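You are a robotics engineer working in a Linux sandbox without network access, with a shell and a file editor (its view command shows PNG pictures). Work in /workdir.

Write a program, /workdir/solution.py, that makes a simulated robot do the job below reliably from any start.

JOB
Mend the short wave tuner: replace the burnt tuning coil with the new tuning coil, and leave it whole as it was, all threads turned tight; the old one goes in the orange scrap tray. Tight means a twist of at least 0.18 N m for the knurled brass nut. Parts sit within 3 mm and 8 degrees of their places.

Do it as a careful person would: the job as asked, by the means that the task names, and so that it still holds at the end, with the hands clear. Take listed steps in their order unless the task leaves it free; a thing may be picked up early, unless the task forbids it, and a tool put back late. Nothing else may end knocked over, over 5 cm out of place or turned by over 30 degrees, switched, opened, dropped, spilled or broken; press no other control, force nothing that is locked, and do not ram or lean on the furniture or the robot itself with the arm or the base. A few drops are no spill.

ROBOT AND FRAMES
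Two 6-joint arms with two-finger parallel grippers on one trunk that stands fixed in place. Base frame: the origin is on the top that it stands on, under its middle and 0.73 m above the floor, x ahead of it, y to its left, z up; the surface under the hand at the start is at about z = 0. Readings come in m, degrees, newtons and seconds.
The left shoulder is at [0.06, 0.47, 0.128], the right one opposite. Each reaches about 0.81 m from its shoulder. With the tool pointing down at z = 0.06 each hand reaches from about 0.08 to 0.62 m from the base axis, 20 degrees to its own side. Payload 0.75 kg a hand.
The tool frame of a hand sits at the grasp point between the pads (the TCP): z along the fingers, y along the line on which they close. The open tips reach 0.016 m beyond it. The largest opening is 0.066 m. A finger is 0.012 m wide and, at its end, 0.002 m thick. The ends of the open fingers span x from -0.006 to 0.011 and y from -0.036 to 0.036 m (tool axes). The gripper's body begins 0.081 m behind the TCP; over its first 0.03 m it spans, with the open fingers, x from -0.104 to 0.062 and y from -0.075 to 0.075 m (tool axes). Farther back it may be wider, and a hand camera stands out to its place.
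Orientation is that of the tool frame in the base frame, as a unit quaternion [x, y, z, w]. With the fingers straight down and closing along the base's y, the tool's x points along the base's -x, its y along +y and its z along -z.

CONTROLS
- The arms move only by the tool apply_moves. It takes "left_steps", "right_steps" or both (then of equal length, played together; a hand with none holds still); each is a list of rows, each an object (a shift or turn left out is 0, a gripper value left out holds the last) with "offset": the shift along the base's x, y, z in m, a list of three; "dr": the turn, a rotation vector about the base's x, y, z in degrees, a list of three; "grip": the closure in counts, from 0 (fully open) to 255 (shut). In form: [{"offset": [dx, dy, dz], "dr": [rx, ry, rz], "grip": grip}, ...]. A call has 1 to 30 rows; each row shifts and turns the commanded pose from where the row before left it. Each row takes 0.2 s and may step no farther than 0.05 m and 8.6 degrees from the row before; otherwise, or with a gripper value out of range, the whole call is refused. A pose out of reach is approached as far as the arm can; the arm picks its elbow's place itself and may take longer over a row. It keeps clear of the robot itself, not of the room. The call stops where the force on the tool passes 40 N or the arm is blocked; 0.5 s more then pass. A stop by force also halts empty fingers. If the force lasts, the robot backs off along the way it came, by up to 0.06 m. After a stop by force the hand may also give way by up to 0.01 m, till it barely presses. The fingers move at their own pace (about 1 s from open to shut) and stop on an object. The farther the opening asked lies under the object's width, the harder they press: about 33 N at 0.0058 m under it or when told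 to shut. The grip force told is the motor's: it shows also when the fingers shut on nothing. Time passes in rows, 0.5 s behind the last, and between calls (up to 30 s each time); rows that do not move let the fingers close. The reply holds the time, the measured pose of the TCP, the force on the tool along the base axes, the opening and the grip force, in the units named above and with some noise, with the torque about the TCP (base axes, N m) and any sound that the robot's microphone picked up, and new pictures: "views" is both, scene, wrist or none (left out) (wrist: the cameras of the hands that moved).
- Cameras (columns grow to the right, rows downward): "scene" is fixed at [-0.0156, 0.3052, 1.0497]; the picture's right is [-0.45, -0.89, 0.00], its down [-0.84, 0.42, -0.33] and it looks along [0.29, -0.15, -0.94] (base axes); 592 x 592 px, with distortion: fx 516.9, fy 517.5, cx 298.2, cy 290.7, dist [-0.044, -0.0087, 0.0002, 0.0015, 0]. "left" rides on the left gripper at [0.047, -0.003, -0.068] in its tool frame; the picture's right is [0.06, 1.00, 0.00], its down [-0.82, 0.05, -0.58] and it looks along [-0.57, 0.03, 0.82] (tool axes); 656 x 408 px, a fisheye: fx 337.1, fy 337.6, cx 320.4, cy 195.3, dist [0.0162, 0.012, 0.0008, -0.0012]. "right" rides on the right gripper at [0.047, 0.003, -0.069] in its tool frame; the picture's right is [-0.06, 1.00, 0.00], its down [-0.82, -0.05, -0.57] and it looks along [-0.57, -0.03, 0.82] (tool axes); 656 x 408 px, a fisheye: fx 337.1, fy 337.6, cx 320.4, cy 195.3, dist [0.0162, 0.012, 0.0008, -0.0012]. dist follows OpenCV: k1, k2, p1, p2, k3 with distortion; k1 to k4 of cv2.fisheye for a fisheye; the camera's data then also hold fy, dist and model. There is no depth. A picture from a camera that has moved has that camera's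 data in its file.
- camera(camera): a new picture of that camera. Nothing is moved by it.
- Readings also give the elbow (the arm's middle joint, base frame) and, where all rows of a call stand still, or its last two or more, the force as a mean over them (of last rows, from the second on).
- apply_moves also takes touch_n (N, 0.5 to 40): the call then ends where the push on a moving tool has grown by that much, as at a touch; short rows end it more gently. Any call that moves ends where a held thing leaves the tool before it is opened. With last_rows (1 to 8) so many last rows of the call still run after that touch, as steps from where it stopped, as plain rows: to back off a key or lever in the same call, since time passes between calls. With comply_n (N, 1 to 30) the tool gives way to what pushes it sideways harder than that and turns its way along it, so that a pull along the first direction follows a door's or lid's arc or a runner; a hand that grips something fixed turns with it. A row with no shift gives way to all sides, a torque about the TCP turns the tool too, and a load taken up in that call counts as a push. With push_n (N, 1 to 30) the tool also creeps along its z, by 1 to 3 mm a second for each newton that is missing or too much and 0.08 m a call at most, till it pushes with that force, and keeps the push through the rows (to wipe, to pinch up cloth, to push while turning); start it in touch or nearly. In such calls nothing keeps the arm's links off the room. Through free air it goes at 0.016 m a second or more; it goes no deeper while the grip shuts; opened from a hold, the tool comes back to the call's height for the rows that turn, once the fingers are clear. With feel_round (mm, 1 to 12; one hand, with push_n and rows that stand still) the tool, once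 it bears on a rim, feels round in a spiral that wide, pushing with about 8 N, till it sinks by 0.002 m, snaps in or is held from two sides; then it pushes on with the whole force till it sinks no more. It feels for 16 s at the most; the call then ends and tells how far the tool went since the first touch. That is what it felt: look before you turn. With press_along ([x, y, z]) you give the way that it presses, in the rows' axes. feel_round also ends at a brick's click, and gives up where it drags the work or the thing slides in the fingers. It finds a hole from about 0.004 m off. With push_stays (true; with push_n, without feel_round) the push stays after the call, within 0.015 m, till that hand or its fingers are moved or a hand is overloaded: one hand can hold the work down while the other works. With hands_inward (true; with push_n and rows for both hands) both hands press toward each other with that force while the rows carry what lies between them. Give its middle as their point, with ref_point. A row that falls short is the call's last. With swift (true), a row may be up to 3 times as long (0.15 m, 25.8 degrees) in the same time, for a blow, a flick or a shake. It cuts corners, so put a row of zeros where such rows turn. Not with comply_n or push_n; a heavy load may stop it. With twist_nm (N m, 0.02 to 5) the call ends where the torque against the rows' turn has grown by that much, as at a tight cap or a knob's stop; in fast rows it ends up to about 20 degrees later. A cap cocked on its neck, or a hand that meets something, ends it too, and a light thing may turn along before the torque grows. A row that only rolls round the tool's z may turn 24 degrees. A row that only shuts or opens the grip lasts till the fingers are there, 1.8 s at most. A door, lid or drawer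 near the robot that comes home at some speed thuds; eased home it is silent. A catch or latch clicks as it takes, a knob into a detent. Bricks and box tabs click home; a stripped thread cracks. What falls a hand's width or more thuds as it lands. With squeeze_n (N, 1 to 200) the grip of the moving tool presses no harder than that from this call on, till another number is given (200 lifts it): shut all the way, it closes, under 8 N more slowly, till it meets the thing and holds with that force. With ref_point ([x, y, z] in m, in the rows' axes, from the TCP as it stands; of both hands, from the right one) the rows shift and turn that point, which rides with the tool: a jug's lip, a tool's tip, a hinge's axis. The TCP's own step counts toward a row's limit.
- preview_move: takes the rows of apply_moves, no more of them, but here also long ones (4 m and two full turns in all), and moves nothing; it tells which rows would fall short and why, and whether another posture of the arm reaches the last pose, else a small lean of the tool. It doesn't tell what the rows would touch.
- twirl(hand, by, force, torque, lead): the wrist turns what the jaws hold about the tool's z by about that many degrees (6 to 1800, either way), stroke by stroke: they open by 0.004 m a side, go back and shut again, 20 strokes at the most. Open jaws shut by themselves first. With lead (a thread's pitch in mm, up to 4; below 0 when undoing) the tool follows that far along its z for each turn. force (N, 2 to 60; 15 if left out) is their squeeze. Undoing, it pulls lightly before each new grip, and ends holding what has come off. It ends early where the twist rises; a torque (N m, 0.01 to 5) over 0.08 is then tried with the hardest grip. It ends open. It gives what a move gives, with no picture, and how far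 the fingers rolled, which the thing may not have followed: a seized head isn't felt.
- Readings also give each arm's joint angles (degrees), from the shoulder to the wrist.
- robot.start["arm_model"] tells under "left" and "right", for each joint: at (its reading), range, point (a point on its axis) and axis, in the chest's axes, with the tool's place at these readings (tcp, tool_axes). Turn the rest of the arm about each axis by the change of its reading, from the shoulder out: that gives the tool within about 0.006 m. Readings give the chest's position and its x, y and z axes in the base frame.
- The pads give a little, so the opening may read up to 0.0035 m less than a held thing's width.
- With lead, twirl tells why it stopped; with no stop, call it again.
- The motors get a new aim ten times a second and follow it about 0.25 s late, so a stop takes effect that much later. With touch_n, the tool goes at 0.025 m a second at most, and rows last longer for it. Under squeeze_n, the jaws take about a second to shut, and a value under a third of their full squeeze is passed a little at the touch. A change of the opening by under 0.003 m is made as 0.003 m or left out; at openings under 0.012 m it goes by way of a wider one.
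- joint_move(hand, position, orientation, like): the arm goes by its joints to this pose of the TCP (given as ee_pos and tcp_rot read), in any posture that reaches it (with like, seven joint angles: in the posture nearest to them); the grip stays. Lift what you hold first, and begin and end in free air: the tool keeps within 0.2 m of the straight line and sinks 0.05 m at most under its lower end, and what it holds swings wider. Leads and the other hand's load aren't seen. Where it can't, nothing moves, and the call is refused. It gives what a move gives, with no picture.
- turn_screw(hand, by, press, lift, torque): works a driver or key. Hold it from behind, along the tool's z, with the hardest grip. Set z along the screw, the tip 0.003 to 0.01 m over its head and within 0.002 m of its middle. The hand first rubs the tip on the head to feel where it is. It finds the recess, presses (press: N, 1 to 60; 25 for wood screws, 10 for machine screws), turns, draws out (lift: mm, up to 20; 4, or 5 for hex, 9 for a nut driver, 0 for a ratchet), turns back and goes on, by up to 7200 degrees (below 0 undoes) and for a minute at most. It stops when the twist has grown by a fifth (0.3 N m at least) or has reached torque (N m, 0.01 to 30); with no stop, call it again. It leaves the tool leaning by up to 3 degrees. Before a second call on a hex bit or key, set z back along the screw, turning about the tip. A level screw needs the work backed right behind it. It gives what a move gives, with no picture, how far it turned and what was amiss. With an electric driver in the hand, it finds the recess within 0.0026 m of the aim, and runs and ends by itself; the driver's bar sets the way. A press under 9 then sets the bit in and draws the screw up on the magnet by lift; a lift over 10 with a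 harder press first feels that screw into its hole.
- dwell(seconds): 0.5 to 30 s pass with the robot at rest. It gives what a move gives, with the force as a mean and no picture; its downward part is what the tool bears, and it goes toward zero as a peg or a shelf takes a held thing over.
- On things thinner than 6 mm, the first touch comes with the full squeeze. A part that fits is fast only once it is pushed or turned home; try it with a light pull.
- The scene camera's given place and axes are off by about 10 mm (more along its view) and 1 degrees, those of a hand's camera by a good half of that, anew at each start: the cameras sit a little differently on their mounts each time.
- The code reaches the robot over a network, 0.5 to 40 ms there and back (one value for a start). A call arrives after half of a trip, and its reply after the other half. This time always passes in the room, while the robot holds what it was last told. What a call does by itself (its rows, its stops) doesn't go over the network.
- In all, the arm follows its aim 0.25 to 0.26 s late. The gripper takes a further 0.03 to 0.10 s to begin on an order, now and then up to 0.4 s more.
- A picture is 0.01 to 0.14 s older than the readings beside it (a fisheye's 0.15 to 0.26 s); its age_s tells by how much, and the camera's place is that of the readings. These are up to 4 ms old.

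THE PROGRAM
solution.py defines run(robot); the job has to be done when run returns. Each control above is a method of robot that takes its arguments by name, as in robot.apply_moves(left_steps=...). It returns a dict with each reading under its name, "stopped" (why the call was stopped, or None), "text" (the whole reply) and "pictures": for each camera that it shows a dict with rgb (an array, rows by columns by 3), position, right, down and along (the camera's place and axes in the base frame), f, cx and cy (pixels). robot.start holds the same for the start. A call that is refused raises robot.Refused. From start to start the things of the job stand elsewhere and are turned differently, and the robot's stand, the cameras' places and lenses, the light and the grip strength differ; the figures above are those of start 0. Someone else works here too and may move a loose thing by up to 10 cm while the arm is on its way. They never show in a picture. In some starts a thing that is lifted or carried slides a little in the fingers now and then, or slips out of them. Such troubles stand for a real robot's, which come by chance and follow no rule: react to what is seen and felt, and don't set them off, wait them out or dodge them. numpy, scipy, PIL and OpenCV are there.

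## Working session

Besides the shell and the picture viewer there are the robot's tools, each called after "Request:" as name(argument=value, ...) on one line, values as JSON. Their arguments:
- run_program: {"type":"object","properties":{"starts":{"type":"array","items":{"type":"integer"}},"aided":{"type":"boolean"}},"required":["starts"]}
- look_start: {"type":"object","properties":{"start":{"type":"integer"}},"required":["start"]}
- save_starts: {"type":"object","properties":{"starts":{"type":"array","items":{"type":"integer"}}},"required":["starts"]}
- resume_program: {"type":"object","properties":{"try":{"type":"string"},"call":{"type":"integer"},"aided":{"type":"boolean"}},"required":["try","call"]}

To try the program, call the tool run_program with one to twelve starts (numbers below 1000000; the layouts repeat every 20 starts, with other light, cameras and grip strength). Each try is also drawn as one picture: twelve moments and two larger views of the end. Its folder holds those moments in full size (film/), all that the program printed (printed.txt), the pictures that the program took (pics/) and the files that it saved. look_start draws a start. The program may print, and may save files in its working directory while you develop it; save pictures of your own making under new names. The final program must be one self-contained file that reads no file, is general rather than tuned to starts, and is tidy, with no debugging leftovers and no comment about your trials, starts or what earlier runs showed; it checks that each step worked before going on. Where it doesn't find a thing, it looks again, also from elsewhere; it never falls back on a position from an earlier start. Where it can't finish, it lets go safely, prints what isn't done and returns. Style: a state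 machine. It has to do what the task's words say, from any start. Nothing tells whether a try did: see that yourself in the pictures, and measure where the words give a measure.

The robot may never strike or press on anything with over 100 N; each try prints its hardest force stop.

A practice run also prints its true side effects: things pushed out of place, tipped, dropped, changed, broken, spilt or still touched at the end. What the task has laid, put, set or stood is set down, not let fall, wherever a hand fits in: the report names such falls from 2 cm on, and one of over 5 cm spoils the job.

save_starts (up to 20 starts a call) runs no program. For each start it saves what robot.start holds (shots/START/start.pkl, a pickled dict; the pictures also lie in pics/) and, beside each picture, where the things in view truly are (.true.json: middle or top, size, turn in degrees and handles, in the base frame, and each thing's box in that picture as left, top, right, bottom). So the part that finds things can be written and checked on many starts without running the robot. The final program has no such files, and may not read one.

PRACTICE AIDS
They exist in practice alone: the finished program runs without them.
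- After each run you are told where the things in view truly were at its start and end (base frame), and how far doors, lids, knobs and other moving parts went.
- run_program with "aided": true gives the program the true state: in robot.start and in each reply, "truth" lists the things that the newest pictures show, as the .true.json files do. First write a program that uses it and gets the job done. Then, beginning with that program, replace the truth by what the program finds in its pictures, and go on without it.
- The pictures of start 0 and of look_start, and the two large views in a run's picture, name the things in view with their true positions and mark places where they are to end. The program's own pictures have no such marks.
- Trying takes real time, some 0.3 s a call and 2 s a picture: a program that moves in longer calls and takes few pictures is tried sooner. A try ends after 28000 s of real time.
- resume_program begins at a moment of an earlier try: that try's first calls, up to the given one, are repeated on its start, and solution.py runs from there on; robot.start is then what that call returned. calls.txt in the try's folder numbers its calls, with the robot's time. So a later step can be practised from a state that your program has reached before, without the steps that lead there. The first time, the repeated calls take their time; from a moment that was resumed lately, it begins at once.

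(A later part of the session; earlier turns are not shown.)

```bash
cd /workdir; cat dev/p3_vision.py dev/p4_things.py
```

```text
# ---------------------------------------------------------------- pictures

BOARD_COLOUR = np.array([0.49, 0.645, 0.765], np.float32)
SWELLING = 0.4  # pixels
# A finger's outline from its far edge over the tip to its near edge; y counts from the pad.
FINGER = np.array([[-18.5, 4.74, -30], [-1.28, -0.14, 16.43], [8.83, 0.14, 17.11], [15.65, 18.3, -20]]) * MM

# Points on a thing's outline, the outline's direction, the way out of the thing, and a
# test of the colours inside and outside.
Edges = namedtuple("Edges", "points along outward test")
Fit = namedtuple("Fit", "pose information found share")
NO_FIT = Fit(None, None, 0, 0.0)


def camera_pose(picture):
    axes = np.transpose([picture["right"], picture["down"], picture["along"]])
    return Pose(picture["position"], Rotation.from_matrix(axes).as_matrix())


def blueness(colour):
    return (colour[..., 2] - colour[..., 0]) / (colour.sum(-1) + 0.05)


def greenness(colour):
    return (colour[..., 1] - (colour[..., 0] + colour[..., 2]) / 2) / (colour.sum(-1) + 0.05)


def brightness(colour):
    return colour.mean(-1)


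def finger_outline(width, side):
    return (FINGER + Y * width / 2) * [1, side, 1]


class View:
    """A hand camera's picture, balanced by the board's blue, and the camera's pose."""

    def __init__(self, picture, arm, gain=None):
        self.arm, self.q, self.width = arm, arm.q, arm.width
        self.focal = np.array([picture["f"], picture["fy"]])
        self.centre = np.array([picture["cx"], picture["cy"]])
        self.lens = np.r_[np.array(picture["dist"])[3::-1], 1]
        image = picture["rgb"].astype(np.float32) / 255
        self.size = np.array(image.shape[1::-1])
        self.gain = self.balance(image, gain)
        self.image = image * self.gain
        self.covered = np.zeros(image.shape[:2], np.uint8)
        self.place()

    @staticmethod
    def balance(image, before):
        colours = cv2.blur(image, (5, 5))[::3, ::3].reshape(-1, 3)
        blue = blueness(colours)
        least = max(0.05, 0.6 * np.percentile(blue, 95))
        board = colours[(blue > least) & (brightness(colours) > 0.25)]
        if before is not None and len(board) < 0.06 * len(colours):
            return before
        return BOARD_COLOUR / np.median(board, 0) if len(board) else np.ones(3, np.float32)

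    def place(self):
        """Takes the camera's pose, and what the fingers hide, from the arm's calibration."""
        self.tool = self.arm.true_chain(self.q)[0]
        self.pose = self.tool @ self.arm.mount
        self.hidden = self.covered.copy()
        for side in (1, -1):
            far, tip, near, back = self.tool @ finger_outline(self.width, side)
            shares = np.linspace(0, 1, 12)[:, None]
            rim = self.project(np.vstack([tip + (far - tip) * 1.8 * shares[::-1], near + (back - near) * 1.75 * shares]))
            outer = 2 * self.size[0] * np.sign(rim[-1, 0] - rim[12, 0])
            rim = np.vstack([rim, rim[-1] + [outer, 0], rim[-1] + [outer, 2000], rim[0] + [0, 2000]])
            cv2.fillPoly(self.hidden, [rim.round().astype(np.int32)], 1)
        self.hidden = cv2.dilate(self.hidden, np.ones((7, 7), np.uint8))

    def cover(self, points):
        """Counts what lies behind the hull of these points as hidden."""
        cv2.fillConvexPoly(self.covered, cv2.convexHull(self.project(points).round().astype(np.int32)), 1)
        self.place()

    def uncover(self):
        self.covered[:] = 0
        self.place()

    def project(self, points):
        local = (points - self.pose.p) @ self.pose.R
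        off_axis = norm(local[..., :2]) + 1e-12
        angle = np.arctan2(off_axis, local[..., 2])
        radius = angle * np.polyval(self.lens, np.minimum(angle, 1.6) ** 2)
        return local[..., :2] * (radius / off_axis)[..., None] * self.focal + self.centre

    def rays(self, pixels):
        flat = (pixels - self.centre) / self.focal
        radius = angle = norm(flat) + 1e-12
        for _ in range(6):
            angle = radius / np.polyval(self.lens, angle ** 2)
        local = np.concatenate([flat * (np.sin(angle) / radius)[..., None], np.cos(angle)[..., None]], -1)
        return local @ self.pose.R.T

    def at_height(self, pixels, z):
        rays = self.rays(pixels)
        return self.pose.p + rays * ((z - self.pose.p[2]) / np.minimum(rays[..., 2], -0.02))[..., None]

    def reach(self, point, doubt):
        """How many pixels a search has to cover for a thing at `point` with this covariance."""
        return max(7.0, 1.5 * np.sqrt(np.trace(doubt[:3, :3])) * self.focal[0] / norm(point - self.pose.p))

    def shows(self, pixels, hiding=True):
        inside = ((pixels > 3) & (pixels < self.size - 4)).all(-1)
        if hiding:
            index = np.clip(pixels, 0, self.size - 1).astype(int)
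            inside &= self.hidden[index[..., 1], index[..., 0]] == 0
        return inside

    def colours(self, pixels):
        flat = np.asarray(pixels, np.float32).reshape(len(pixels), -1, 2)
        sampled = cv2.remap(self.image, flat, None, cv2.INTER_LINEAR, borderMode=cv2.BORDER_REPLICATE)
        return sampled.reshape(pixels.shape[:-1] + (3,))

    def crossings(self, pixels, normals, reach, test):
        """Offsets along the normals at which edges pass `test`; infinite where there is none."""
        offsets = np.arange(-reach - 3, reach + 3.01, 0.5)
        lines = pixels[:, None] + offsets[:, None] * normals[:, None]
        aside = 1.2 * (normals[:, ::-1] * [1, -1])[:, None]
        colours = (self.colours(lines - aside) + self.colours(lines) + self.colours(lines + aside)) / 3
        slope = norm(gaussian_filter1d(colours, 1.5, axis=1, order=1))
        before, after = np.roll(slope, 1, 1), np.roll(slope, -1, 1)
        peaks = (slope >= before) & (slope > after) & (slope > 0.008) & (np.abs(offsets) <= reach)
        peaks &= slope > 0.6 * cv2.dilate(slope, np.ones((1, 11), np.uint8))
        peaks &= test(np.roll(colours, 5, 1), np.roll(colours, -5, 1))
        finer = 0.25 * (before - after) / np.minimum(before - 2 * slope + after, -1e-9)
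        return np.where(peaks, offsets + finer, np.inf)


def measure(view, outline, pose, reach, hiding):
    """For each outline point in sight: how a move or a swelling shifts it, and the edges near it."""
    rows, offsets = [np.zeros((0, 7))], [np.zeros((0, int(4 * reach) + 13))]
    for edges in outline(pose.inv() @ view.pose.p):
        points = pose @ edges.points
        pixels = view.project(points)
        seen = view.shows(pixels, hiding)
        if not seen.any():
            continue
        points, pixels = points[seen], pixels[seen]
        slopes = np.stack([view.project(points + 1e-5 * e) - pixels for e in np.eye(3)], -1) / 1e-5
        along, outward = (np.einsum("nij,nj->ni", slopes, v[seen] @ pose.R.T) for v in (edges.along, edges.outward))
        normals = unit(along[:, ::-1] * [1, -1])
        normals *= np.sign((normals * outward).sum(1))[:, None]
        pull = np.einsum("ni,nij->nj", normals, slopes)
        rows.append(np.c_[pull, cross(points - pose.p, pull), np.ones(len(pull))])
        offsets.append(view.crossings(pixels, normals, reach, edges.test))
    return np.vstack(rows), np.vstack(offsets)


def fit(view, outline, guess, doubt, reach, hiding=True):
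    """The pose near `guess` (covariance `doubt`) at which an outline lies on the picture's edges.

    Blur and glare make things look a little larger or smaller; that swelling is fitted too.
    """
    pose, swelling, prior = guess, 0.0, block_diag(np.linalg.inv(doubt), SWELLING ** -2)
    for reach in [r for r in (48, 32, 20, 12, 7, 4) if r <= reach] + [3, 3]:
        rows, offsets = measure(view, outline, pose, reach, hiding)
        change, noise = np.r_[np.zeros(6), swelling], max(0.6, reach / 6)
        for scale in np.geomspace(reach * 0.7, max(0.8, reach / 5), 6):
            misses = offsets - (rows @ change)[:, None]
            misses = np.clip(misses[np.arange(len(rows)), np.abs(misses).argmin(1)], -1e3, 1e3)
            weights = 1 / (1 + (misses / scale) ** 2) ** 2 / noise ** 2
            information = rows.T @ (rows * weights[:, None])
            change += np.linalg.solve(information + prior,
                                      rows.T @ (weights * misses) - prior @ (np.r_[pose.change_from(guess), 0] + change))
        pose, swelling = pose.moved(change[:6]), change[6]
    found = int((np.abs(misses) < 1.2).sum())
    lost = np.outer(information[6, :6], information[6, :6]) / (information + prior)[6, 6]
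    return Fit(pose, information[:6, :6] - lost, found, found / max(len(rows), 1))


def match(view, outline, pose, shifts, depth):
    """Scores each shift of a thing from `pose` by the colours `depth` inside and outside its outline."""
    score = np.zeros(len(shifts))
    for edges in outline(pose.inv() @ view.pose.p):
        if len(edges.points):
            points, along, outward = pose @ edges.points[::2], edges.along[::2] @ pose.R.T, edges.outward[::2] @ pose.R.T
            across = unit(cross(along, points - view.pose.p))
            across *= depth * np.sign((across * outward).sum(1))[:, None]
            inside, outside = (view.project(points + side * across + shifts[:, None]) for side in (-1, 1))
            passed = edges.test(view.colours(inside), view.colours(outside))
            score += ((view.shows(inside) & view.shows(outside)) * (passed - 0.25)).sum(1)
    return score


def merit(found):
    return found.found * found.share


def best_fit(view, outline, guesses, shifts, depth, doubt, keep=4):
    """The best fit from the `keep` most promising of the guesses, each tried at all shifts."""
    scores = [match(view, outline, guess, shifts, depth) for guess in guesses]
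    ranked = sorted(zip(scores, guesses), key=lambda pair: -pair[0].max())[:keep]
    starts = [guess + shifts[score.argmax()] for score, guess in ranked]
    fits = [fit(view, outline, start, doubt, view.reach(start.p, spread(depth, 0))) for start in starts]
    return max(fits, key=merit)


def grid(u, v, count):
    steps = np.arange(-count, count + 1)
    return (steps[:, None, None] * u + steps[:, None] * v).reshape(-1, 3)


def segment(a, b, outward, test, step=4 * MM):
    count = max(2, int(norm(b - a) / step))
    points = a + (np.arange(count)[:, None] + 0.5) / count * (b - a)
    return Edges(points, np.tile(unit(b - a), (count, 1)), np.tile(outward, (count, 1)), test)


def ring(radius, z, test, count=48):
    angles = np.arange(count) * 2 * np.pi / count
    outward = np.stack([np.cos(angles), np.sin(angles), 0 * angles], 1)
    return Edges(radius * outward + Z * z, cross(Z, outward), outward, test)


def only(edges, keep):
    return Edges(edges.points[keep], edges.along[keep], edges.outward[keep], edges.test)


def half_ring(eye, radius, z, test, near, count=48):
    """The half of a cylinder's rim that faces the eye, or the other half."""
    edges = ring(radius, z, test, count)
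    facing = (unit(eye[:2] - edges.points[:, :2]) * edges.outward[:, :2]).sum(1)
    return only(edges, facing > 0.12 if near else facing < -0.12)


def flanks(eye, radius, low, high, test, step=2 * MM):
    """The two straight sides of a cylinder round the z axis."""
    if norm(eye[:2]) < 1.05 * radius:
        return []
    aside = np.arccos(radius / norm(eye[:2]))
    outwards = [level(heading(eye) + side * aside) for side in (1, -1)]
    return [segment(radius * o + Z * low, radius * o + Z * high, o, test, step) for o in outwards]


def seam(eye, radius, z, outward, test):
    """The visible half of a circle on a cylinder's side."""
    edges = half_ring(eye, radius, z, test, True)
    return edges._replace(outward=np.tile(outward, (len(edges.points), 1)))


def cylinder_outline(eye, radius, low, high, test, step=2 * MM):
    """The silhouette of a cylinder round the z axis: its top end, its bottom end and its sides."""
    rims = [half_ring(eye, radius, z, test, False) if (eye[2] - z) * way > 0 else seam(eye, radius, z, way * Z, test)
            for z, way in ((high, 1), (low, -1))]
    return rims + flanks(eye, radius, low, high, test, step)


def box_outline(eye, low, high, rounding, test):
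    """The silhouette of a box with rounded edges."""
    low, high, edges = low + rounding, high - rounding, []
    for k, s, t in product(range(3), (-1, 1), (-1, 1)):
        i, j = (k + 1) % 3, (k + 2) % 3
        a = low.copy()
        a[i], a[j] = (high if s > 0 else low)[i], (high if t > 0 else low)[j]
        sight = eye - a
        if (sight[i] * s > rounding) != (sight[j] * t > rounding):
            along = np.eye(3)[k]
            outward = unit(cross(along, sight))
            outward *= np.sign(outward[i] * s + outward[j] * t)
            a += rounding * outward
            edges.append(segment(a, a + along * (high - low), outward, test))
    return edges


def behind_cylinder(eye, points, radius, low, high):
    """Which points a cylinder round the z axis hides from the eye."""
    sight = points - eye
    shares = np.sort((np.array([low, high]) - eye[2]) / np.where(sight[:, 2:] == 0, 1e-9, sight[:, 2:]), 1)
    first, last = np.maximum(shares[:, 0], 0), np.minimum(shares[:, 1], 1)
    closest = np.clip(-(sight[:, :2] @ eye[:2]) / ((sight[:, :2] ** 2).sum(1) + 1e-12), first, last)
    return (first < last) & (norm(eye[:2] + closest[:, None] * sight[:, :2]) < radius)


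# ---------------------------------------------------------------- the things

# The tuner's frame has its origin under the rod, at the height of the base frame.
BOARD_TOP, TRAY_FLOOR, DECK, ROD_TOP = 0.010, 0.014, 0.056, 0.141
ROD_RADIUS = 2.9 * MM
CAPACITOR = np.array([[-0.025, 0.08, DECK], [0.035, 0.12, 0.094]])


def is_board(colour):
    return blueness(colour) > 0.1


def is_case(colour):
    return (np.abs(blueness(colour) - 0.03) < 0.045) & (np.abs(brightness(colour) - 0.45) < 0.22)


def is_brass(colour):
    return (blueness(colour) < -0.08) & (greenness(colour) > 0.022)


def is_orange(colour):
    return (blueness(colour) < -0.22) & (greenness(colour) < -0.01)


def is_wood(colour):
    return (np.abs(blueness(colour) + 0.17) < 0.1) & (np.abs(greenness(colour) - 0.005) < 0.022)


def is_pale(colour):
    return (np.abs(blueness(colour)) < 0.075) & (brightness(colour) > 0.5)


def is_burnt(colour):
    return (brightness(colour) < 0.33 + 0.2 * (blueness(colour) < -0.03)) & (np.abs(blueness(colour) + 0.06) < 0.11)


def is_metal(colour):
    return (np.abs(blueness(colour) - 0.02) < 0.09) & (brightness(colour) > 0.33)


def ends(colour):
    """The test for an edge at which a colour ends."""
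    return lambda inside, outside: colour(inside) & ~colour(outside)


def meets(colour, other):
    return lambda inside, outside: colour(inside) & other(outside)


def pale_edge(inside, outside):
    return is_pale(inside) & (norm(inside - outside) > 0.16)


def hole_edge(inside, outside):
    return is_pale(inside) & ((brightness(outside) < 0.7 * brightness(inside)) | is_brass(outside))


def finger_edge(inside, outside):
    return (brightness(inside) < 0.33) & (brightness(outside) > brightness(inside) + 0.12)


def fingers(width):
    def outline(eye):
        edges = []
        for side in (1, -1):
            corners = finger_outline(width, side)
            for a, b in zip(corners, corners[1:]):
                edges.append(segment(a + 0.07 * (b - a), b - 0.07 * (b - a), a + b - 2 * corners.mean(0),
                                     finger_edge, 1.5 * MM))
        return edges
    return outline


def thread_edge(inside, outside):
    return is_brass(inside) & (norm(inside - outside) > 0.07)


def hole(eye, radius=3.66 * MM, test=hole_edge):
    """The rim of the bore in a part's top face."""
    rim = ring(radius, 0.0, test, 20)
    return [rim._replace(outward=-rim.outward)] if eye[2] > 0.25 * norm(eye) else []


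class Block:
    """A box that stands on the board."""

    def __init__(self, name, colour, low, high, rounding, test):
        self.name, self.colour, self.rounding, self.test = name, colour, rounding, test
        self.low, self.high = np.array(low), np.array(high)
        self.size = min(self.high[:2] - self.low[:2]) / 2
        self.doubt = spread([self.size / 5, self.size / 5, 3 * MM], [1 * DEG, 1 * DEG, 8 * DEG])

    def outline(self, eye):
        return box_outline(eye, self.low, self.high, self.rounding, self.test)

    def solid(self, pose):
        return Box(pose, self.low, self.high)

    def rests(self, view, pixel, ground):
        """The poses in which the thing would show at `pixel`."""
        middle = view.at_height(pixel, self.high[2]) - Z * self.high[2]
        centred = Pose((self.low + self.high) * [-0.5, -0.5, 0])
        return [upright(middle, yaw) @ centred for yaw in np.arange(-90, 270, 12) * DEG]


class Part:
    """A round part; its frame lies in the middle of its top face, with z out of that face.

    The rod enters its bore at the depth `mouth`.  Laid on the rod, its top comes
    to the height `loose`, and pressed or screwed down to the height `home`.
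    """

    pins, squeeze = 0.0, 200
    doubt = spread([4 * MM, 4 * MM, 2.5 * MM], [1.5 * DEG, 1.5 * DEG, 8 * DEG])

    def __init__(self):
        self.size = self.radius
        self.length = self.height + self.pins

    def solid(self, pose):
        return Cylinder(pose, self.radius, -self.length, 0)

    def surface(self, pose):
        """Points all over the part."""
        depths = np.linspace(0, self.length, 2 + int(self.length / 0.02))
        return pose @ np.vstack([ring(r, -depth, None, count).points for depth in depths
                                 for r, count in ((self.radius, 16), (self.radius / 2, 4))])

    def grasp(self, tilt, beyond):
        """The tool's pose in the part's frame, with the grip point `beyond` the tool's centre."""
        return pointing(-Z * self.grip_depth, 0.0, tilt) @ Pose(-Z * beyond)

    def standing(self, place):
        return Pose(place + Z * self.length)

    def lying(self, place, way):
        """The part on its side over `place`, with its top towards the heading `way`."""
        return Pose(place + Z * self.radius + level(way) * self.length / 2, turn(Z * way) @ turn(Y * np.pi / 2))

    def rests(self, view, pixel, ground):
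        """The poses in which the part would show at `pixel`."""
        top, side = (view.at_height(pixel, ground + rise) - Z * rise for rise in (self.length, self.radius))
        return [self.standing(top)] + [self.lying(side, way) for way in np.arange(0, 360, 15) * DEG]


class Nut(Part):
    name, colour = "nut", staticmethod(is_brass)
    radius, height, grip_depth, beyonds = 12.6 * MM, 13 * MM, 5 * MM, (12 * MM,)
    mouth, home, loose = 13 * MM, ROD_TOP, ROD_TOP + 5.5 * MM

    def outline(self, eye):
        return cylinder_outline(eye, self.radius, -9.8 * MM, 0, ends(is_brass)) + hole(eye, 3.2 * MM, thread_edge)


class Can(Part):
    name, colour = "can", staticmethod(is_pale)
    radius, height, grip_depth, beyonds = 26.05 * MM, 72 * MM, 20 * MM, (7 * MM,)
    mouth, home, loose, squeeze = 2 * MM, 0.128, 0.128, 14

    def outline(self, eye):
        edges = cylinder_outline(eye, self.radius, -self.height, 0, meets(is_metal, is_board), 5 * MM)
        if eye[2] > 0.15 * norm(eye):
            edges[0] = ring(self.radius, 0, pale_edge, 64)
        return edges + hole(eye)


class Coil(Part):
    radius, height, grip_depth, beyonds = 16 * MM, 52 * MM, 19 * MM, (7 * MM, 11 * MM, 14 * MM)
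    mouth, home, loose, pins = 52 * MM, 0.118, 0.126, 8 * MM


class NewCoil(Coil):
    name, colour = "new coil", staticmethod(is_orange)

    def outline(self, eye):
        first, last, joint = -12 * MM, -44 * MM, meets(is_pale, is_orange)
        return (cylinder_outline(eye, self.radius, -self.height, 0, pale_edge)[:2] + hole(eye)
                + flanks(eye, self.radius, first, 0, pale_edge) + flanks(eye, self.radius, -self.height, last, pale_edge)
                + flanks(eye, self.radius + 0.3 * MM, last, first, ends(is_orange))
                + [seam(eye, self.radius, first, -Z, joint), seam(eye, self.radius, last, Z, joint)])


class BurntCoil(Coil):
    name, colour = "burnt coil", staticmethod(is_burnt)

    def outline(self, eye):
        return cylinder_outline(eye, self.radius, -self.height, 0, ends(is_burnt))


NUT, CAN, NEW, BURNT = Nut(), Can(), NewCoil(), BurntCoil()
TUNER = Block("tuner", is_case, (-0.06, -0.055, 0.016), (0.06, 0.135, DECK), 4 * MM, meets(is_case, is_board))
TRAY = Block("scrap tray", is_orange, (-0.05, -0.065, BOARD_TOP), (0.05, 0.065, 0.04), 4 * MM, ends(is_orange))
STAND = Block("coil stand", is_wood, (-0.025, -0.025, BOARD_TOP), (0.025, 0.025, 0.02), 0.5 * MM, ends(is_wood))


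def rod_outline(eye, low):
    """The rod from its chamfered tip down to the height `low`."""
    high = ROD_TOP - 1.8 * MM
    return (flanks(eye, ROD_RADIUS, low, high, ends(is_brass), max(0.8 * MM, (high - low) / 20))
            + [half_ring(eye, 1.9 * MM, ROD_TOP, ends(is_brass), False, 20)])


def stripe_heading(view, pose):
    """The heading of the red stripe on a coil's top face, which lies over its pins; or None."""
    angles, radii = np.arange(0, 360) * DEG, np.linspace(6, 13, 8) * MM
    flat = radii[:, None] * np.stack([np.cos(angles), np.sin(angles), 0 * angles], 1)[:, None]
    pixels = view.project(upright(pose.p) @ flat)
    colours = view.colours(pixels)
    redness = np.where(view.shows(pixels) & ~is_brass(colours), -greenness(colours) - blueness(colours) / 3, np.nan)
    redness = np.nan_to_num(redness - np.nanmedian(redness)).mean(1)
    profile = gaussian_filter1d(redness[:180] + redness[180:], 3, mode="wrap")
    weights = np.maximum(profile - profile.max() / 2, 0)
    return np.angle(weights @ np.exp(2j * angles[:180])) / 2 if profile.max() > 0.04 else None


def patches(view, thing, count=5):
    """Pixels in the middle of patches that have about the thing's colour and size."""
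    mask = thing.colour(cv2.blur(view.image, (3, 3))).astype(np.uint8)
    mask = cv2.morphologyEx(mask, cv2.MORPH_CLOSE, np.ones((5, 5), np.uint8)) * (view.hidden == 0)
    depth = cv2.distanceTransform(np.pad(mask, 1), cv2.DIST_L2, 5)[1:-1, 1:-1]
    peaks = (depth > 2.5) & (depth == cv2.dilate(depth, np.ones((15, 15), np.uint8)))
    pixels = np.argwhere(peaks)[:, ::-1].astype(float)
    places = view.at_height(pixels, 0.03)
    sizes = depth[peaks] * norm(places - view.pose.p) / view.focal[0] / thing.size
    chosen = []
    for k in np.argsort(np.abs(sizes - 0.9)):
        apart = all(norm(places[k] - places[other]) > 1.3 * thing.size for other in chosen)
        if apart and 0.25 < sizes[k] < 2.2 and norm(places[k] - view.pose.p) < 0.6:
            chosen.append(k)
    return pixels[chosen[:count]]


def search(view, thing, outline, guesses, doubt):
    """The best fit of a thing at or near one of the guessed poses, which may be far off."""
    step = max(2.5 * MM, thing.size / 6)
    return best_fit(view, outline, guesses, grid(X * step, Y * step, int(thing.size / step)), step, doubt)
```

```bash
cd /workdir; cat dev/p5_survey.py dev/p6_room.py dev/p7_bench.py
```

```text
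# ---------------------------------------------------------------- calibration

PICTURE_NOISE = spread(0.2 * MM, 0.06 * DEG)


class Survey:
    """A Kalman filter for where the tuner stands and how far the arms' readings are off."""

    def __init__(self, robot):
        self.robot = robot
        self.tuner, self.knows_tuner = Pose(), False
        self.covariance = np.diag(np.r_[ERROR_SIZES, ERROR_SIZES, 0, 0, 0] ** 2)
        self.last_posture = {arm: arm.q for arm in robot.arms}

    def own(self, arm):
        first = len(ERROR_SIZES) * self.robot.arms.index(arm)
        return np.arange(first, first + len(ERROR_SIZES))

    def loosen(self, shift=3 * MM, angle=2 * DEG):
        """Allows for the tuner having been moved."""
        self.covariance[-3:, -3:] += np.diag([shift, shift, angle]) ** 2

    def slopes(self, view, point, of_fingers=False):
        """How the unknowns move a sighted pose away from where it is expected."""
        rows = np.zeros((6, len(self.covariance)))
        rows[:, self.own(view.arm)] = view.arm.sensitivity(view.q, point)
        if of_fingers:
            rows[:, self.own(view.arm)[:-6]] = 0
        else:
            rows[[0, 1, 5], [-3, -2, -1]] = -1
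        return rows

    def note(self, view, found, of_fingers=False):
        """Takes in one sighting, unless it is far from all that is known."""
        to_camera = lever(found.pose.p - view.pose.p)
        noise = np.linalg.inv(found.information / 3 + np.eye(6)) + to_camera @ PICTURE_NOISE @ to_camera.T
        relative, taken = view.pose.inv() @ found.pose, np.zeros(len(self.covariance))
        for attempt in range(3):
            seen = view.pose @ relative
            rows = self.slopes(view, seen.p, of_fingers)
            miss = (view.tool if of_fingers else self.tuner).change_from(seen) + rows @ taken
            weight = np.linalg.inv(rows @ self.covariance @ rows.T + noise)
            if attempt == 0 and miss @ weight @ miss > 60:
                return False
            gain = self.covariance @ rows.T @ weight
            step, taken = gain @ miss - taken, gain @ miss
            for arm in self.robot.arms:
                arm.errors = arm.errors + step[self.own(arm)]
            self.tuner = self.tuner.moved(np.r_[step[-3:-1], 0, 0, 0, step[-1]])
            view.place()
        self.covariance -= gain @ rows @ self.covariance
        self.covariance = (self.covariance + self.covariance.T) / 2
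        return True

    def see_fingers(self, view):
        found = fit(view, fingers(view.width), view.tool, spread(5 * MM, 0.5 * DEG), 32, hiding=False)
        return found.share > 0.4 and self.note(view, found, of_fingers=True)

    def doubt(self, view, point):
        """Covariance of the tuner's pose, at `point`, as this view's camera would see it."""
        rows = self.slopes(view, point)
        rows[:, -3:] = lever(point - self.tuner.p) @ rows[:, -3:]
        return rows @ self.covariance @ rows.T

    def drift(self, view):
        """Allows for the readings' errors changing a little with the posture."""
        drifting = self.own(view.arm)[:9]
        travel = min(norm(view.q - self.last_posture[view.arm]), 2.0)
        self.covariance[drifting, drifting] += travel * (0.03 * ERROR_SIZES[:9]) ** 2
        self.last_posture[view.arm] = view.q

    def see_tuner(self, view, outline):
        """Fits the tuner's outline near its known place and takes in the result."""
        doubt = 4 * self.doubt(view, self.tuner.p) + spread(1 * MM, 0.4 * DEG)
        found = fit(view, outline, self.tuner, doubt, view.reach(self.tuner.p + Z * DECK, doubt))
        return found.found >= 25 and found.share > 0.45 and self.note(view, found)

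    def find_tuner(self, view, outline):
        """Searches the whole view for the tuner and takes it to stand where it shows."""
        guesses = [guess for pixel in patches(view, TUNER, 3) for guess in TUNER.rests(view, pixel, 0.0)]
        if self.knows_tuner:
            guesses = [guess for guess in guesses if guess.R[:, 0] @ self.tuner.R[:, 0] > 0.3]
        if not guesses:
            return False
        found = search(view, TUNER, outline, guesses, 4 * self.doubt(view, guesses[0].p) + TUNER.doubt)
        if found.found < 70 or found.share < 0.5:
            return False
        self.tuner, self.knows_tuner = upright(found.pose.p * [1, 1, 0], heading(found.pose.R[:, 0])), True
        self.loosen(0.05, 20 * DEG)
        return self.note(view, found)


# ---------------------------------------------------------------- free space

# Spheres (x, y, z, radius) that cover a finger, y counted from its pad, and the rest of a hand.
FINGER_SPHERES = np.array([[1, 1.5, 14, 3], [6, 1.5, 14, 3], [-1, 3, 6, 4], [6, 3, 6, 4], [-3, 4, -3, 5], [7, 4, -3, 5],
                           [-8, 8, -18, 9], [9, 8, -18, 9], [-12, 15, -42, 15], [15, 15, -42, 15],
                           [0, 20, -68, 22]]) * MM
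HAND_SPHERES = np.array([[0, -58, -95, 23], [0, -29, -95, 24], [0, 0, -95, 24], [0, 29, -95, 24], [0, 58, -95, 23],
                         [51, 0, -75, 18], [32, 0, -100, 20], [-58, 0, -120, 27], [-88, 8, -120, 27],
                         [-88, -8, -120, 27], [0, 0, -135, 40], [0, 0, -200, 40]]) * MM

Box = namedtuple("Box", "pose low high")
Cylinder = namedtuple("Cylinder", "pose radius low high")


def distance(solid, points):
    """How far the points are outside a box or cylinder; negative inside."""
    local = (points - solid.pose.p) @ solid.pose.R
    if isinstance(solid, Box):
        beyond = np.maximum(solid.low - local, local - solid.high)
    else:
        beyond = np.stack([norm(local[:, :2]) - solid.radius,
                           np.maximum(solid.low - local[:, 2], local[:, 2] - solid.high)], 1)
    return norm(np.maximum(beyond, 0)) + np.minimum(beyond.max(1), 0)


def finger_spheres(width):
    finger = FINGER_SPHERES + [0, width / 2, 0, 0]
    return np.vstack([finger, finger * [1, -1, 1, 1]])


def hand_spheres(arm):
    """Spheres that cover the hand as it is now, and what it holds."""
    load = arm.held.part.surface(arm.held.grasp.inv()) if arm.held else np.zeros((0, 3))
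    return np.vstack([finger_spheres(arm.width), HAND_SPHERES, np.c_[load, np.zeros(len(load))]])


def cloud(arm, postures, spheres):
    """The hand's spheres and the forearm's, in the base frame, at all the postures."""
    rows = []
    for q in postures:
        tool, joints, _ = arm.true_chain(q)
        rows += [np.c_[tool @ spheres[:, :3], spheres[:, 3]], np.c_[np.linspace(joints[4], joints[2], 6)[1:], [0.04] * 5]]
    return np.vstack(rows)


def hand_cloud(arm, poses, width):
    return cloud(arm, arm.postures(poses), np.vstack([finger_spheres(width), HAND_SPHERES]))


def cloud_gap(one, other):
    return (cdist(one[:, :3], other[:, :3]) - one[:, 3:] - other[:, 3]).min()


def clearance(arm, postures, spheres, solids, other=None):
    """The least gap, over the postures, between the arm and the solids or the other arm."""
    swept = cloud(arm, postures, spheres)
    gaps = [(distance(solid, swept[:, :3]) - swept[:, 3]).min() for solid in solids]
    if other is not None:
        gaps.append(cloud_gap(swept, cloud(other, [other.q], hand_spheres(other))) - 0.012)
    return min(gaps)


def route(arm, goal, solids, other, margin=0.015):
    """Postures that lead to posture `goal` over all solids, lifted no higher than needed; or None."""
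    spheres = hand_spheres(arm)
    ends = clearance(arm, [arm.q, goal], spheres, solids, other)
    lift = np.array([0, -1, 0, 0, 0.7, 0]) * DEG
    for first, second in sorted(product((0, 5, 11, 19, 30), repeat=2), key=sum):
        corners = [arm.q, arm.q + first * lift, goal + second * lift, goal]
        path = [q for a, b in zip(corners, corners[1:]) if (a != b).any()
                for q in np.linspace(a, b, 2 + int(np.abs((b - a) * [2, 2, 1.5, 1, 1, 0.5]).max() / (4 * DEG)))[1:]]
        path = np.clip(path or [goal], *arm.limits.T)
        if clearance(arm, path, spheres, solids, other) >= min(margin, ends - 1 * MM):
            return list(path)
    return None


def strain_of(arm, poses, width, solids):
    """How awkward a row of nearby tool poses is for the arm; infinite if it is impossible."""
    if poses[0].axis[2] > -0.42:
        return np.inf
    postures = arm.postures(poses)
    ease = min(arm.ease(q) for q in postures)
    if ease < 1 * DEG:
        return np.inf
    finger_gap, hand_gap = (clearance(arm, postures, spheres, solids) for spheres in (finger_spheres(width), HAND_SPHERES))
    if finger_gap < 0.7 * MM or hand_gap < 4 * MM:
        return np.inf
    lacks = np.maximum([(14 * DEG - ease) / (8 * DEG), (20 * MM - hand_gap) / (12 * MM), (3 * MM - finger_gap) / (2 * MM)], 0)
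    return lacks @ lacks + 0.3 * (postures[0][5] / np.pi) ** 2 + 0.15 * postures[0][3] ** 2


# ---------------------------------------------------------------- the bench

Hold = namedtuple("Hold", "part grasp")


def load_pose(arm):
    return arm.tool @ arm.held.grasp.inv()


def convincing(found):
    return found.found >= 28 and found.share > 0.5


def plausible(found):
    return found.found >= 22 and found.share > 0.4


def likelier(expected, other):
    """The fit at the expected place, unless the other is clearly better."""
    return other if other.share > expected.share + 0.1 and other.found > expected.found else expected


class Bench:
    """What is known of the things on the board, and how pictures keep it up to date."""

    def __init__(self, robot):
        self.survey = Survey(robot)
        self.on_rod = {part: part.home for part in (BURNT, CAN, NUT)}
        self.places, self.gains = {}, {}
        self.board = np.array([[np.inf, np.inf], [-np.inf, -np.inf]])

    @property
    def tuner(self):
        return self.survey.tuner

    def pose_of(self, thing):
        return self.tuner + Z * self.on_rod[thing] if thing in self.on_rod else self.places.get(thing)

    def is_on_rod(self, pose):
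        return norm((pose.p - self.tuner.p)[:2]) < 9 * MM and pose.axis[2] > 0.9

    def is_home(self, part, within=1.5 * MM):
        return abs(self.on_rod.get(part, np.inf) - part.home) < within

    def lies_on(self, part, block):
        """Whether the middle of a loose part is over the tuner or the tray."""
        pose = self.tuner if block is TUNER else self.places.get(block)
        if part not in self.places or pose is None:
            return False
        middle = pose.inv() @ (self.places[part] @ (-Z * part.length / 2))
        return bool(((middle > block.low) & (middle < block.high))[:2].all())

    def forget(self, thing):
        self.on_rod.pop(thing, None)
        self.places.pop(thing, None)

    def note(self, thing, pose):
        self.forget(thing)
        if isinstance(thing, Part) and self.is_on_rod(pose):
            self.on_rod[thing] = max(pose.p[2], thing.home)
        elif isinstance(thing, Part):
            self.places[thing] = pose + Z * max(0, BOARD_TOP - thing.surface(pose)[:, 2].min())
        else:
            self.places[thing] = upright(pose.p * [1, 1, 0], heading(pose.R[:, 0]))

    def solids(self, without=None):
        """All that a hand must not touch; the things behind the board count as a stepped wall."""
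        far = np.clip(self.board[1, 0], 0.45, 0.8)
        solids = [Box(Pose(), -np.ones(3), np.array([1, 1, BOARD_TOP])), Cylinder(Pose(), 0.08, 0, 1),
                  Box(Pose(X * far), np.array([0, -1, 0]), np.array([1, 1, 0.15])),
                  Box(Pose(X * far), np.array([0.07, -1, 0]), np.array([1, 1, 0.28]))]
        if self.survey.knows_tuner:
            solids += [TUNER.solid(self.tuner), Box(self.tuner, *CAPACITOR), Cylinder(self.tuner, ROD_RADIUS, 0, ROD_TOP)]
        for thing in [*self.on_rod, *self.places]:
            if thing is TRAY:
                for low, high in zip(TRAY.low + [[0, 0, 0], [0, 0, 0], [0, 0, 0], [0.096, 0, 0], [0, 0.126, 0]],
                                     TRAY.high - [[0, 0, 0.026], [0.096, 0, 0], [0, 0.126, 0], [0, 0, 0], [0, 0, 0]]):
                    solids.append(Box(self.places[TRAY], low, high))
            elif thing is not without:
                solids.append(thing.solid(self.pose_of(thing)))
        return solids

    def tuner_outline(self, eye):
        edges, top = TUNER.outline(eye), max([0.07, *self.on_rod.values()])
        if top < ROD_TOP - 6 * MM:
            return edges + rod_outline(eye, top + 2 * MM)
        if self.is_home(CAN):
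            edges.append(ring(CAN.radius, CAN.home, pale_edge))
        if self.is_home(NUT, 0.7 * MM):
            edges.append(half_ring(eye, NUT.radius, NUT.home, ends(is_brass), False, 40))
        return edges

    def view(self, picture, arm):
        view = View(picture, arm, self.gains.get(arm))
        self.gains[arm] = view.gain
        self.survey.drift(view)
        return view

    def see_tuner(self, view):
        """Looks for the tuner where it was, then allows for a nudge, then searches the view."""
        survey = self.survey
        if survey.knows_tuner:
            if survey.see_tuner(view, self.tuner_outline):
                return True
            survey.loosen(6 * MM, 3 * DEG)
            if survey.see_tuner(view, self.tuner_outline):
                return True
        return survey.find_tuner(view, self.tuner_outline)

    def see_board(self, view):
        mask = (is_board(cv2.blur(view.image, (5, 5))) & (view.hidden == 0)).astype(np.uint8)
        count, labels, stats, _ = cv2.connectedComponentsWithStats(cv2.erode(mask, np.ones((3, 3), np.uint8)))
        if count > 1 and stats[1:, 4].max() > 12000:
            pixels = np.argwhere(labels == 1 + stats[1:, 4].argmax())[::11, ::-1].astype(float)
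            low, high = np.percentile(view.at_height(pixels, BOARD_TOP)[:, :2], [0.3, 99.7], axis=0)
            self.board = np.array([np.minimum(self.board[0], low), np.maximum(self.board[1], high)])

    def see_hold(self, view):
        """Measures how the held part sits between the fingers, in which it may have slid or swung."""
        part, grasp = view.arm.held
        grip = grasp.inv() @ (-Z * part.grip_depth)
        to_base = np.kron(np.eye(2), view.tool.R) @ lever(grasp.inv().p - grip)
        doubt = to_base @ spread(np.array([2, 0.7, 2]) * MM, np.array([0.8, 4, 0.8]) * DEG) @ to_base.T
        found = fit(view, part.outline, load_pose(view.arm), doubt, 12)
        if found.share < 0.7:
            guesses = [view.tool @ Pose(grip, turn(Y * angle)) @ Pose(-grip) @ grasp.inv()
                       for angle in np.arange(-56, 57, 8) * DEG]
            shifts = grid(view.tool.R[:, 0] * 2.5 * MM, view.tool.axis * 2.5 * MM, int(part.length / (8 * MM)) + 2)
            found = likelier(found, best_fit(view, part.outline, guesses, shifts, 2.5 * MM, doubt))
        if plausible(found):
            view.arm.held = Hold(part, found.pose.inv() @ view.tool)
        view.cover(part.surface(load_pose(view.arm)))
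        return plausible(found)

    def fit_on_rod(self, view, part):
        doubt = self.survey.doubt(view, self.pose_of(part).p) + spread([0.4 * MM, 0.4 * MM, 3 * MM], 1 * DEG)
        heights = np.arange(part.home, ROD_TOP + part.mouth + 2 * MM, 2 * MM)
        return best_fit(view, part.outline, [self.tuner + Z * z for z in heights], np.zeros((1, 3)), 2 * MM, doubt, 3)

    def fit_in_place(self, view, thing):
        pose = self.places[thing]
        found = fit(view, thing.outline, pose, thing.doubt, view.reach(pose.p, spread(2 * MM, 0)))
        if found.share > 0.7:
            return found
        guesses = [pose, pose @ Pose(-Z * NEW.height, turn(Y * np.pi))] if thing is NEW else [pose]
        return likelier(found, search(view, thing, thing.outline, guesses, thing.doubt))

    def see(self, view, thing):
        """The thing's pose as this view shows it, near its known place or else anywhere; or None."""
        found = (self.fit_on_rod(view, thing) if thing in self.on_rod
                 else self.fit_in_place(view, thing) if thing in self.places else NO_FIT)
        if not convincing(found):
            guesses = [guess for guess in self.guesses(view, thing) if self.may_hold_things(guess.p)]
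            other = search(view, thing, thing.outline, guesses, thing.doubt) if guesses else NO_FIT
            found = likelier(found, other) if convincing(other) else found
        if not plausible(found):
            return None
        self.note(thing, found.pose)
        return found.pose

    def refresh(self, view, without=None):
        """Looks again at the loose things whose places are in the view."""
        for thing, pose in list(self.places.items()):
            if thing is not without and norm(pose.p - view.pose.p) < 0.4 and view.shows(view.project(pose.p), hiding=False):
                self.see(view, thing)

    def guesses(self, view, thing):
        """Poses on the board, on the tuner's deck and on the rod that would suit the view."""
        for pixel in patches(view, thing):
            yield from thing.rests(view, pixel, BOARD_TOP)
            if isinstance(thing, Part):
                on_deck = thing.rests(view, pixel, DECK)
                yield from (pose for pose in on_deck
                            if distance(TUNER.solid(self.tuner), pose.p[None] * [1, 1, 0] + Z * DECK)[0] < thing.length / 2)
        if isinstance(thing, Part):
            yield from (self.tuner + Z * z for z in np.arange(thing.home, ROD_TOP + thing.mouth + 2 * MM, 5 * MM))

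    def may_hold_things(self, place):
        return bool(((place[:2] > self.board[0] - 0.15) & (place[:2] < self.board[1] + [0.01, 0.15])).all())

    def free_spots(self, part):
        """Places on the board near the tuner where a part would be out of the way, the best first."""
        spots = self.tuner @ np.c_[PARKING[part], np.zeros(len(PARKING[part]))] + Z * BOARD_TOP
        room = max(part.radius, part.length / 2)
        inside = ((spots[:, :2] > self.board[0] + room) & (spots[:, :2] < self.board[1] - room)).all(1)
        gaps = np.min([distance(solid, spots + Z * 8 * MM) for solid in self.solids(part)[1:]], axis=0)
        return spots[inside & (gaps > room + 0.018)]


# Places to put parts aside, in the tuner's frame.
PARKING = {NUT: [(-0.105, 0.0), (-0.105, 0.06), (-0.105, -0.06), (-0.03, -0.11), (0.11, 0.04), (0.0, 0.19), (-0.08, 0.19)],
           CAN: [(0.115, -0.10), (0.12, -0.03), (0.12, 0.06), (0.12, -0.17), (0.0, -0.115), (0.11, 0.18), (-0.1, -0.11)],
           NEW: [(-0.06, 0.22), (0.0, 0.2), (-0.08, 0.3), (0.08, 0.22), (0.0, 0.36), (0.09, 0.32), (-0.11, 0.12),
                 (-0.03, -0.115)]}
PARKING[BURNT] = PARKING[NEW][::-1]
```

```bash
cd /workdir; cat dev/p8_hands.py
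```

```text
# ---------------------------------------------------------------- handling

Plan = namedtuple("Plan", "arm grasp pose")
# Angles between the tool and a part's axis, the handiest first.
TILTS = np.array([0, 15, 25, 35, -55, 55, -48, 48, -62, 62, 90, 125, -125]) * DEG
# Where the mouth of a bore is tried, round the place at which the rod was seen.
TRIES = [np.zeros(3)] + [radius * level(angle * DEG) for radius, count in ((1.5 * MM, 6), (2.9 * MM, 10))
                         for angle in np.arange(count) * 360 / count]


def spins(pose):
    """The turns of a round part about its own axis at which it can be gripped."""
    angles = np.arange(0, 360, 15) if abs(pose.axis[2]) > 0.7 else (0, 180)
    return [pose @ upright(np.zeros(3), angle * DEG) for angle in angles]


def spun_like(pose, other):
    return Pose(pose.p, swing(other.axis, pose.axis) @ other.R)


def opening(part):
    return min(OPENING, 2 * part.radius + 15 * MM)


def backed(tool, part):
    """The tool drawn back from a grip until the fingers are clear of the part."""
    return tool + Z * 0.015 * norm(tool.axis[:2]) - tool.axis * (0.026 if part is NUT else 0.045)


class Hands:
    """Looking for things, taking them, carrying them and putting them on the board or the rod."""

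    def __init__(self, link):
        self.robot = Robot(link)
        self.bench = Bench(self.robot)
        self.resting = set()

    # ---- moving and looking

    def travel(self, arm, pose, alone=True):
        other = self.robot.other(arm)
        if alone and not other.held:
            self.rest(other)
        self.resting.discard(arm)
        goal = arm.posture(pose)
        path = goal is not None and route(arm, goal, self.bench.solids(), other)
        if not path or not self.robot.follow(arm, path, 0.03 if arm.held else 0.04):
            raise Trouble(f"the {arm.name} hand did not get where it had to go")

    def rest(self, arm):
        if arm not in self.resting:
            self.travel(arm, pointing([0.28, 0.4 * arm.side, 0.2], -0.3 * arm.side), alone=False)
            self.resting.add(arm)

    def look(self, arm):
        view = self.bench.view(self.robot.picture(arm), arm)
        if arm.held:
            self.check_hold(arm)
            self.bench.see_hold(view)
        return view

    def check_hold(self, arm):
        if not arm.spans(arm.held.part):
            raise Trouble(f"the {arm.held.part.name} has left the fingers")

    def look_at(self, arm, point, away, swung=0.0, lean=0.0):
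        """A view of `point`, under the fingertips and `away` from the camera; None if out of reach."""
        spot = Pose(-arm.mount.p - away * (turn(-Y * 19 * DEG) @ Z))
        for more, less in product((0, 12, 24, 36), (1, 0.5)):
            pose = pointing(point, heading(point - arm.shoulder) + swung * less, lean + more * DEG) @ spot
            if strain_of(arm, [pose], OPENING, self.bench.solids()) < 1:
                self.travel(arm, pose)
                if arm.width < OPENING - 4 * MM:
                    self.robot.grip(arm, OPENING)
                view = self.look(arm)
                self.bench.see_board(view)
                return view
        return None

    def views_of(self, known, away):
        """Views of the place where a thing was, then of all parts of the board, the nearest first."""
        middle = np.array([0.35, 0, 0]) if known is None else known
        sweep = sorted((np.array([x, y, 0.02]) for x in (0.22, 0.34, 0.46) for y in (-0.38, -0.13, 0.13, 0.38)),
                       key=lambda point: norm(point - middle))
        near = [] if known is None else [(known, away, 0.0), (known, away + 0.06, 45 * DEG)]
        for point, away, swung in near + [(point, 0.3, 0.0) for point in sweep]:
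            for arm in sorted(self.robot.arms, key=lambda arm: norm(point - arm.shoulder)):
                view = None if arm.held else self.look_at(arm, point, away, swung)
                if view:
                    yield view
                    break

    def find_tuner(self):
        known = self.bench.tuner @ np.array([0, 0.02, 0.08]) if self.bench.survey.knows_tuner else None
        for view in self.views_of(known, 0.22):
            if self.bench.see_tuner(view):
                return view
        raise Trouble("the tuner is nowhere to be seen")

    def find(self, thing, near=None):
        bench = self.bench
        if thing in bench.on_rod and bench.see(self.find_tuner(), thing):
            return
        pose = bench.pose_of(thing)
        for view in self.views_of(near if pose is None else pose.p, 0.2):
            bench.refresh(view, without=thing)
            if bench.see(view, thing):
                return
        bench.forget(thing)
        raise Trouble(f"the {thing.name} is nowhere to be seen")

    # ---- planning

    def rise(self, part, pose):
        """How far a part has to be lifted from `pose` to be free."""
        on_rod = self.bench.is_on_rod(pose)
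        return max(0.0, ROD_TOP + part.length + 15 * MM - pose.p[2]) if on_rod else 0.045

    def best_spin(self, arm, part, grasp, poses):
        """The least strain at which the arm can take or leave the part at one of the poses, and that pose."""
        solids, best = self.bench.solids(part), (np.inf, None)
        for rank, pose in enumerate(poses):
            for spun in spins(pose):
                tool = spun @ grasp
                strain = strain_of(arm, [tool, backed(tool, part), tool + Z * self.rise(part, pose)], opening(part), solids)
                best = min(best, (strain + rank / len(poses), spun), key=lambda pair: pair[0])
            if best[0] < (rank + 1) / len(poses) + 0.5:
                break
        return best

    def plan(self, part, targets=None, tilts=TILTS, arms=None):
        """An arm and a grasp that suit the part where it is and at one of the targets; or None."""
        pose, best = self.bench.pose_of(part), (np.inf, None)
        beyonds = part.beyonds if abs(pose.axis[2]) < 0.7 else part.beyonds[:1]
        for rank, tilt in enumerate(tilts):
            for arm, beyond in product(arms or self.robot.arms, beyonds):
                grasp = part.grasp(tilt, beyond)
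                strain, spun = self.best_spin(arm, part, grasp, [pose])
                strain += 0.1 * rank + (beyond - beyonds[0]) / (5 * MM)
                if targets is not None and strain < best[0]:
                    strain += self.best_spin(arm, part, grasp, targets)[0]
                best = min(best, (strain, Plan(arm, grasp, spun)), key=lambda pair: pair[0])
            if best[0] < 0.1 * rank + 1:
                break
        return best[1]

    def parking(self, part):
        spots = self.bench.free_spots(part)
        if part.pins:
            return [part.lying(spot, way) for spot in spots[:3] for way in np.arange(0, 360, 30) * DEG]
        return [part.standing(spot) for spot in spots]

    # ---- taking and leaving

    def sight(self, arm, part, expected):
        """A close view of a part that should be at `expected`, and the pose that it shows."""
        view = self.look(arm)
        if part in self.bench.on_rod:
            self.bench.see_tuner(view)
        pose = self.bench.see(view, part)
        if pose is None or norm(pose.p - expected.p) > 10 * MM or pose.axis @ expected.axis < np.cos(12 * DEG):
            raise Trouble(f"the {part.name} is not where it was")
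        return view, spun_like(Pose(pose.p) if part in self.bench.on_rod else pose, expected)

    def take(self, part, plan, alone=True):
        """Grips the part as planned; returns the last view of it from before."""
        if plan is None:
            raise Trouble(f"no hand can take the {part.name} where it is")
        robot, arm = self.robot, plan.arm
        self.travel(arm, backed(plan.pose @ plan.grasp, part), alone)
        if abs(arm.width - opening(part)) > 3 * MM:
            robot.grip(arm, opening(part))
        view, pose = self.sight(arm, part, plan.pose)
        robot.go(arm, pose @ plan.grasp + Z * 2 * MM, 0.012)
        robot.settle(arm, pose @ plan.grasp, tries=5)
        self.close_on(arm, part, plan.grasp)
        return view, pose

    def close_on(self, arm, part, grasp):
        self.robot.grip(arm, 0, part.squeeze)
        if not arm.spans(part):
            raise Trouble(f"the fingers missed the {part.name}")
        arm.held = Hold(part, grasp)
        if part in self.bench.on_rod:
            self.bench.survey.loosen(1 * MM, 0.5 * DEG)
        self.bench.forget(part)

    def lift(self, arm):
        start = arm.tool
        rise = self.rise(arm.held.part, load_pose(arm))
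        if rise > 6 * MM and not self.robot.feel(arm, 6 * MM):
            raise Trouble(f"the {arm.held.part.name} does not come free")
        self.robot.go(arm, start + Z * rise, 0.012, free=False)
        return self.look(arm)

    def release(self, arm):
        part, pose = arm.held.part, load_pose(arm)
        self.robot.exert(arm, np.zeros(3), rows=2)
        self.robot.grip(arm, opening(part))
        arm.held = None
        self.bench.note(part, pose)
        if part in self.bench.on_rod:
            self.bench.survey.loosen(1 * MM, 0.5 * DEG)

    def let_go(self, arm):
        part = arm.held.part
        self.release(arm)
        self.robot.go(arm, backed(arm.tool, part), 0.015, free=False)

    def spin_for(self, arm, targets):
        part, grasp = arm.held
        _, pose = self.best_spin(arm, part, grasp, targets)
        if pose is None:
            raise Trouble(f"the {arm.name} hand cannot put the {part.name} down as it holds it")
        return pose

    def lower(self, arm, pose):
        """Lowers the held part until it rests at about `pose`; tells how much higher it stays."""
        if load_pose(arm).p[2] > pose.p[2] + 6 * MM:
            self.robot.go(arm, pose @ arm.held.grasp + Z * 4 * MM, 0.01, free=False)
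        self.robot.feel(arm, min(pose.p[2] - load_pose(arm).p[2], 0) - 6 * MM)
        return load_pose(arm).p[2] - pose.p[2]

    def set_down(self, arm, targets):
        """Sets the held part down at one of the poses that `targets()` gives, looking once more from above."""
        for _ in range(4):
            pose = self.spin_for(arm, targets())
            self.travel(arm, pose @ arm.held.grasp + Z * 0.045)
            self.bench.refresh(self.look(arm))
            target = min(targets(), key=lambda target: norm(target.p - pose.p), default=None)
            if target and norm(target.p - pose.p) < 8 * MM and (load_pose(arm).axis @ pose.axis) > np.cos(8 * DEG):
                if self.lower(arm, spun_like(target, pose)) > 12 * MM:
                    raise Trouble(f"something is in the way of the {arm.held.part.name}")
                return self.let_go(arm)
        raise Trouble(f"the place for the {arm.held.part.name} does not stay put")

    def park(self, arm):
        part = arm.held.part
        self.set_down(arm, lambda: self.parking(part))

    def look_past_load(self, arm, tool, view):
        """Sights the rod from as near the pose `tool` as the held part and the fingers allow."""
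        tuner, solids = self.bench.tuner, self.bench.solids()
        rod = tuner @ np.vstack([ring(6 * MM, z, None, 6).points for z in (ROD_TOP, ROD_TOP - 10 * MM)])
        case = tuner @ np.vstack([edges.points for edges in TUNER.outline(tuner.inv() @ (tool @ arm.mount.p))])
        for shift in sorted(grid(X * 0.012, Y * 0.012, 9), key=norm):
            seen_from = view.tool @ (tool + shift).inv()
            if (view.shows(view.project(seen_from @ rod)).all() and view.shows(view.project(seen_from @ case)).sum() > 25
                    and strain_of(arm, [tool + shift], arm.width, solids) < np.inf):
                self.travel(arm, tool + shift)
                if self.bench.see_tuner(self.look(arm)):
                    return
                break
        raise Trouble("the rod is not to be seen past the held part")

    def slip_on(self, arm, view):
        """Lowers the held part over the rod as far as it goes by itself."""
        robot, bench, part = self.robot, self.bench, arm.held.part
        spun = self.spin_for(arm, [bench.tuner + Z * part.loose])
        above = Z * self.rise(part, spun)
        self.look_past_load(arm, spun @ arm.held.grasp + above, view)
        if norm((bench.tuner.p - spun.p)[:2]) > 15 * MM:
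            raise Trouble("the tuner has moved")
        loose = Pose(bench.tuner.p + Z * part.loose, spun.R)
        robot.go(arm, loose @ arm.held.grasp + above, 0.012)
        entry = loose + Z * (ROD_TOP + part.mouth - part.loose)
        for count, offset in enumerate(TRIES):
            if count % 3 == 0:
                robot.go(arm, entry @ arm.held.grasp + offset + Z * 4 * MM, 0.012, free=False)
                self.look(arm)
            goal, mouth = entry @ arm.held.grasp + offset, arm.held.grasp.inv() @ (-Z * part.mouth)
            robot.go(arm, goal + Z * 2.5 * MM, 0.006, free=False)
            robot.settle(arm, goal + Z * 2.5 * MM, across=0.35 * MM, height=1.3 * MM, angle=0.8 * DEG, point=mouth, tries=6)
            robot.feel(arm, ROD_TOP - 5 * MM - (arm.tool @ mouth)[2], mouth)
            self.check_hold(arm)
            if (arm.tool @ mouth)[2] < ROD_TOP - 3 * MM:
                return self.lower(arm, loose + offset / 2)
        raise Trouble(f"the {part.name} does not go over the rod")
```

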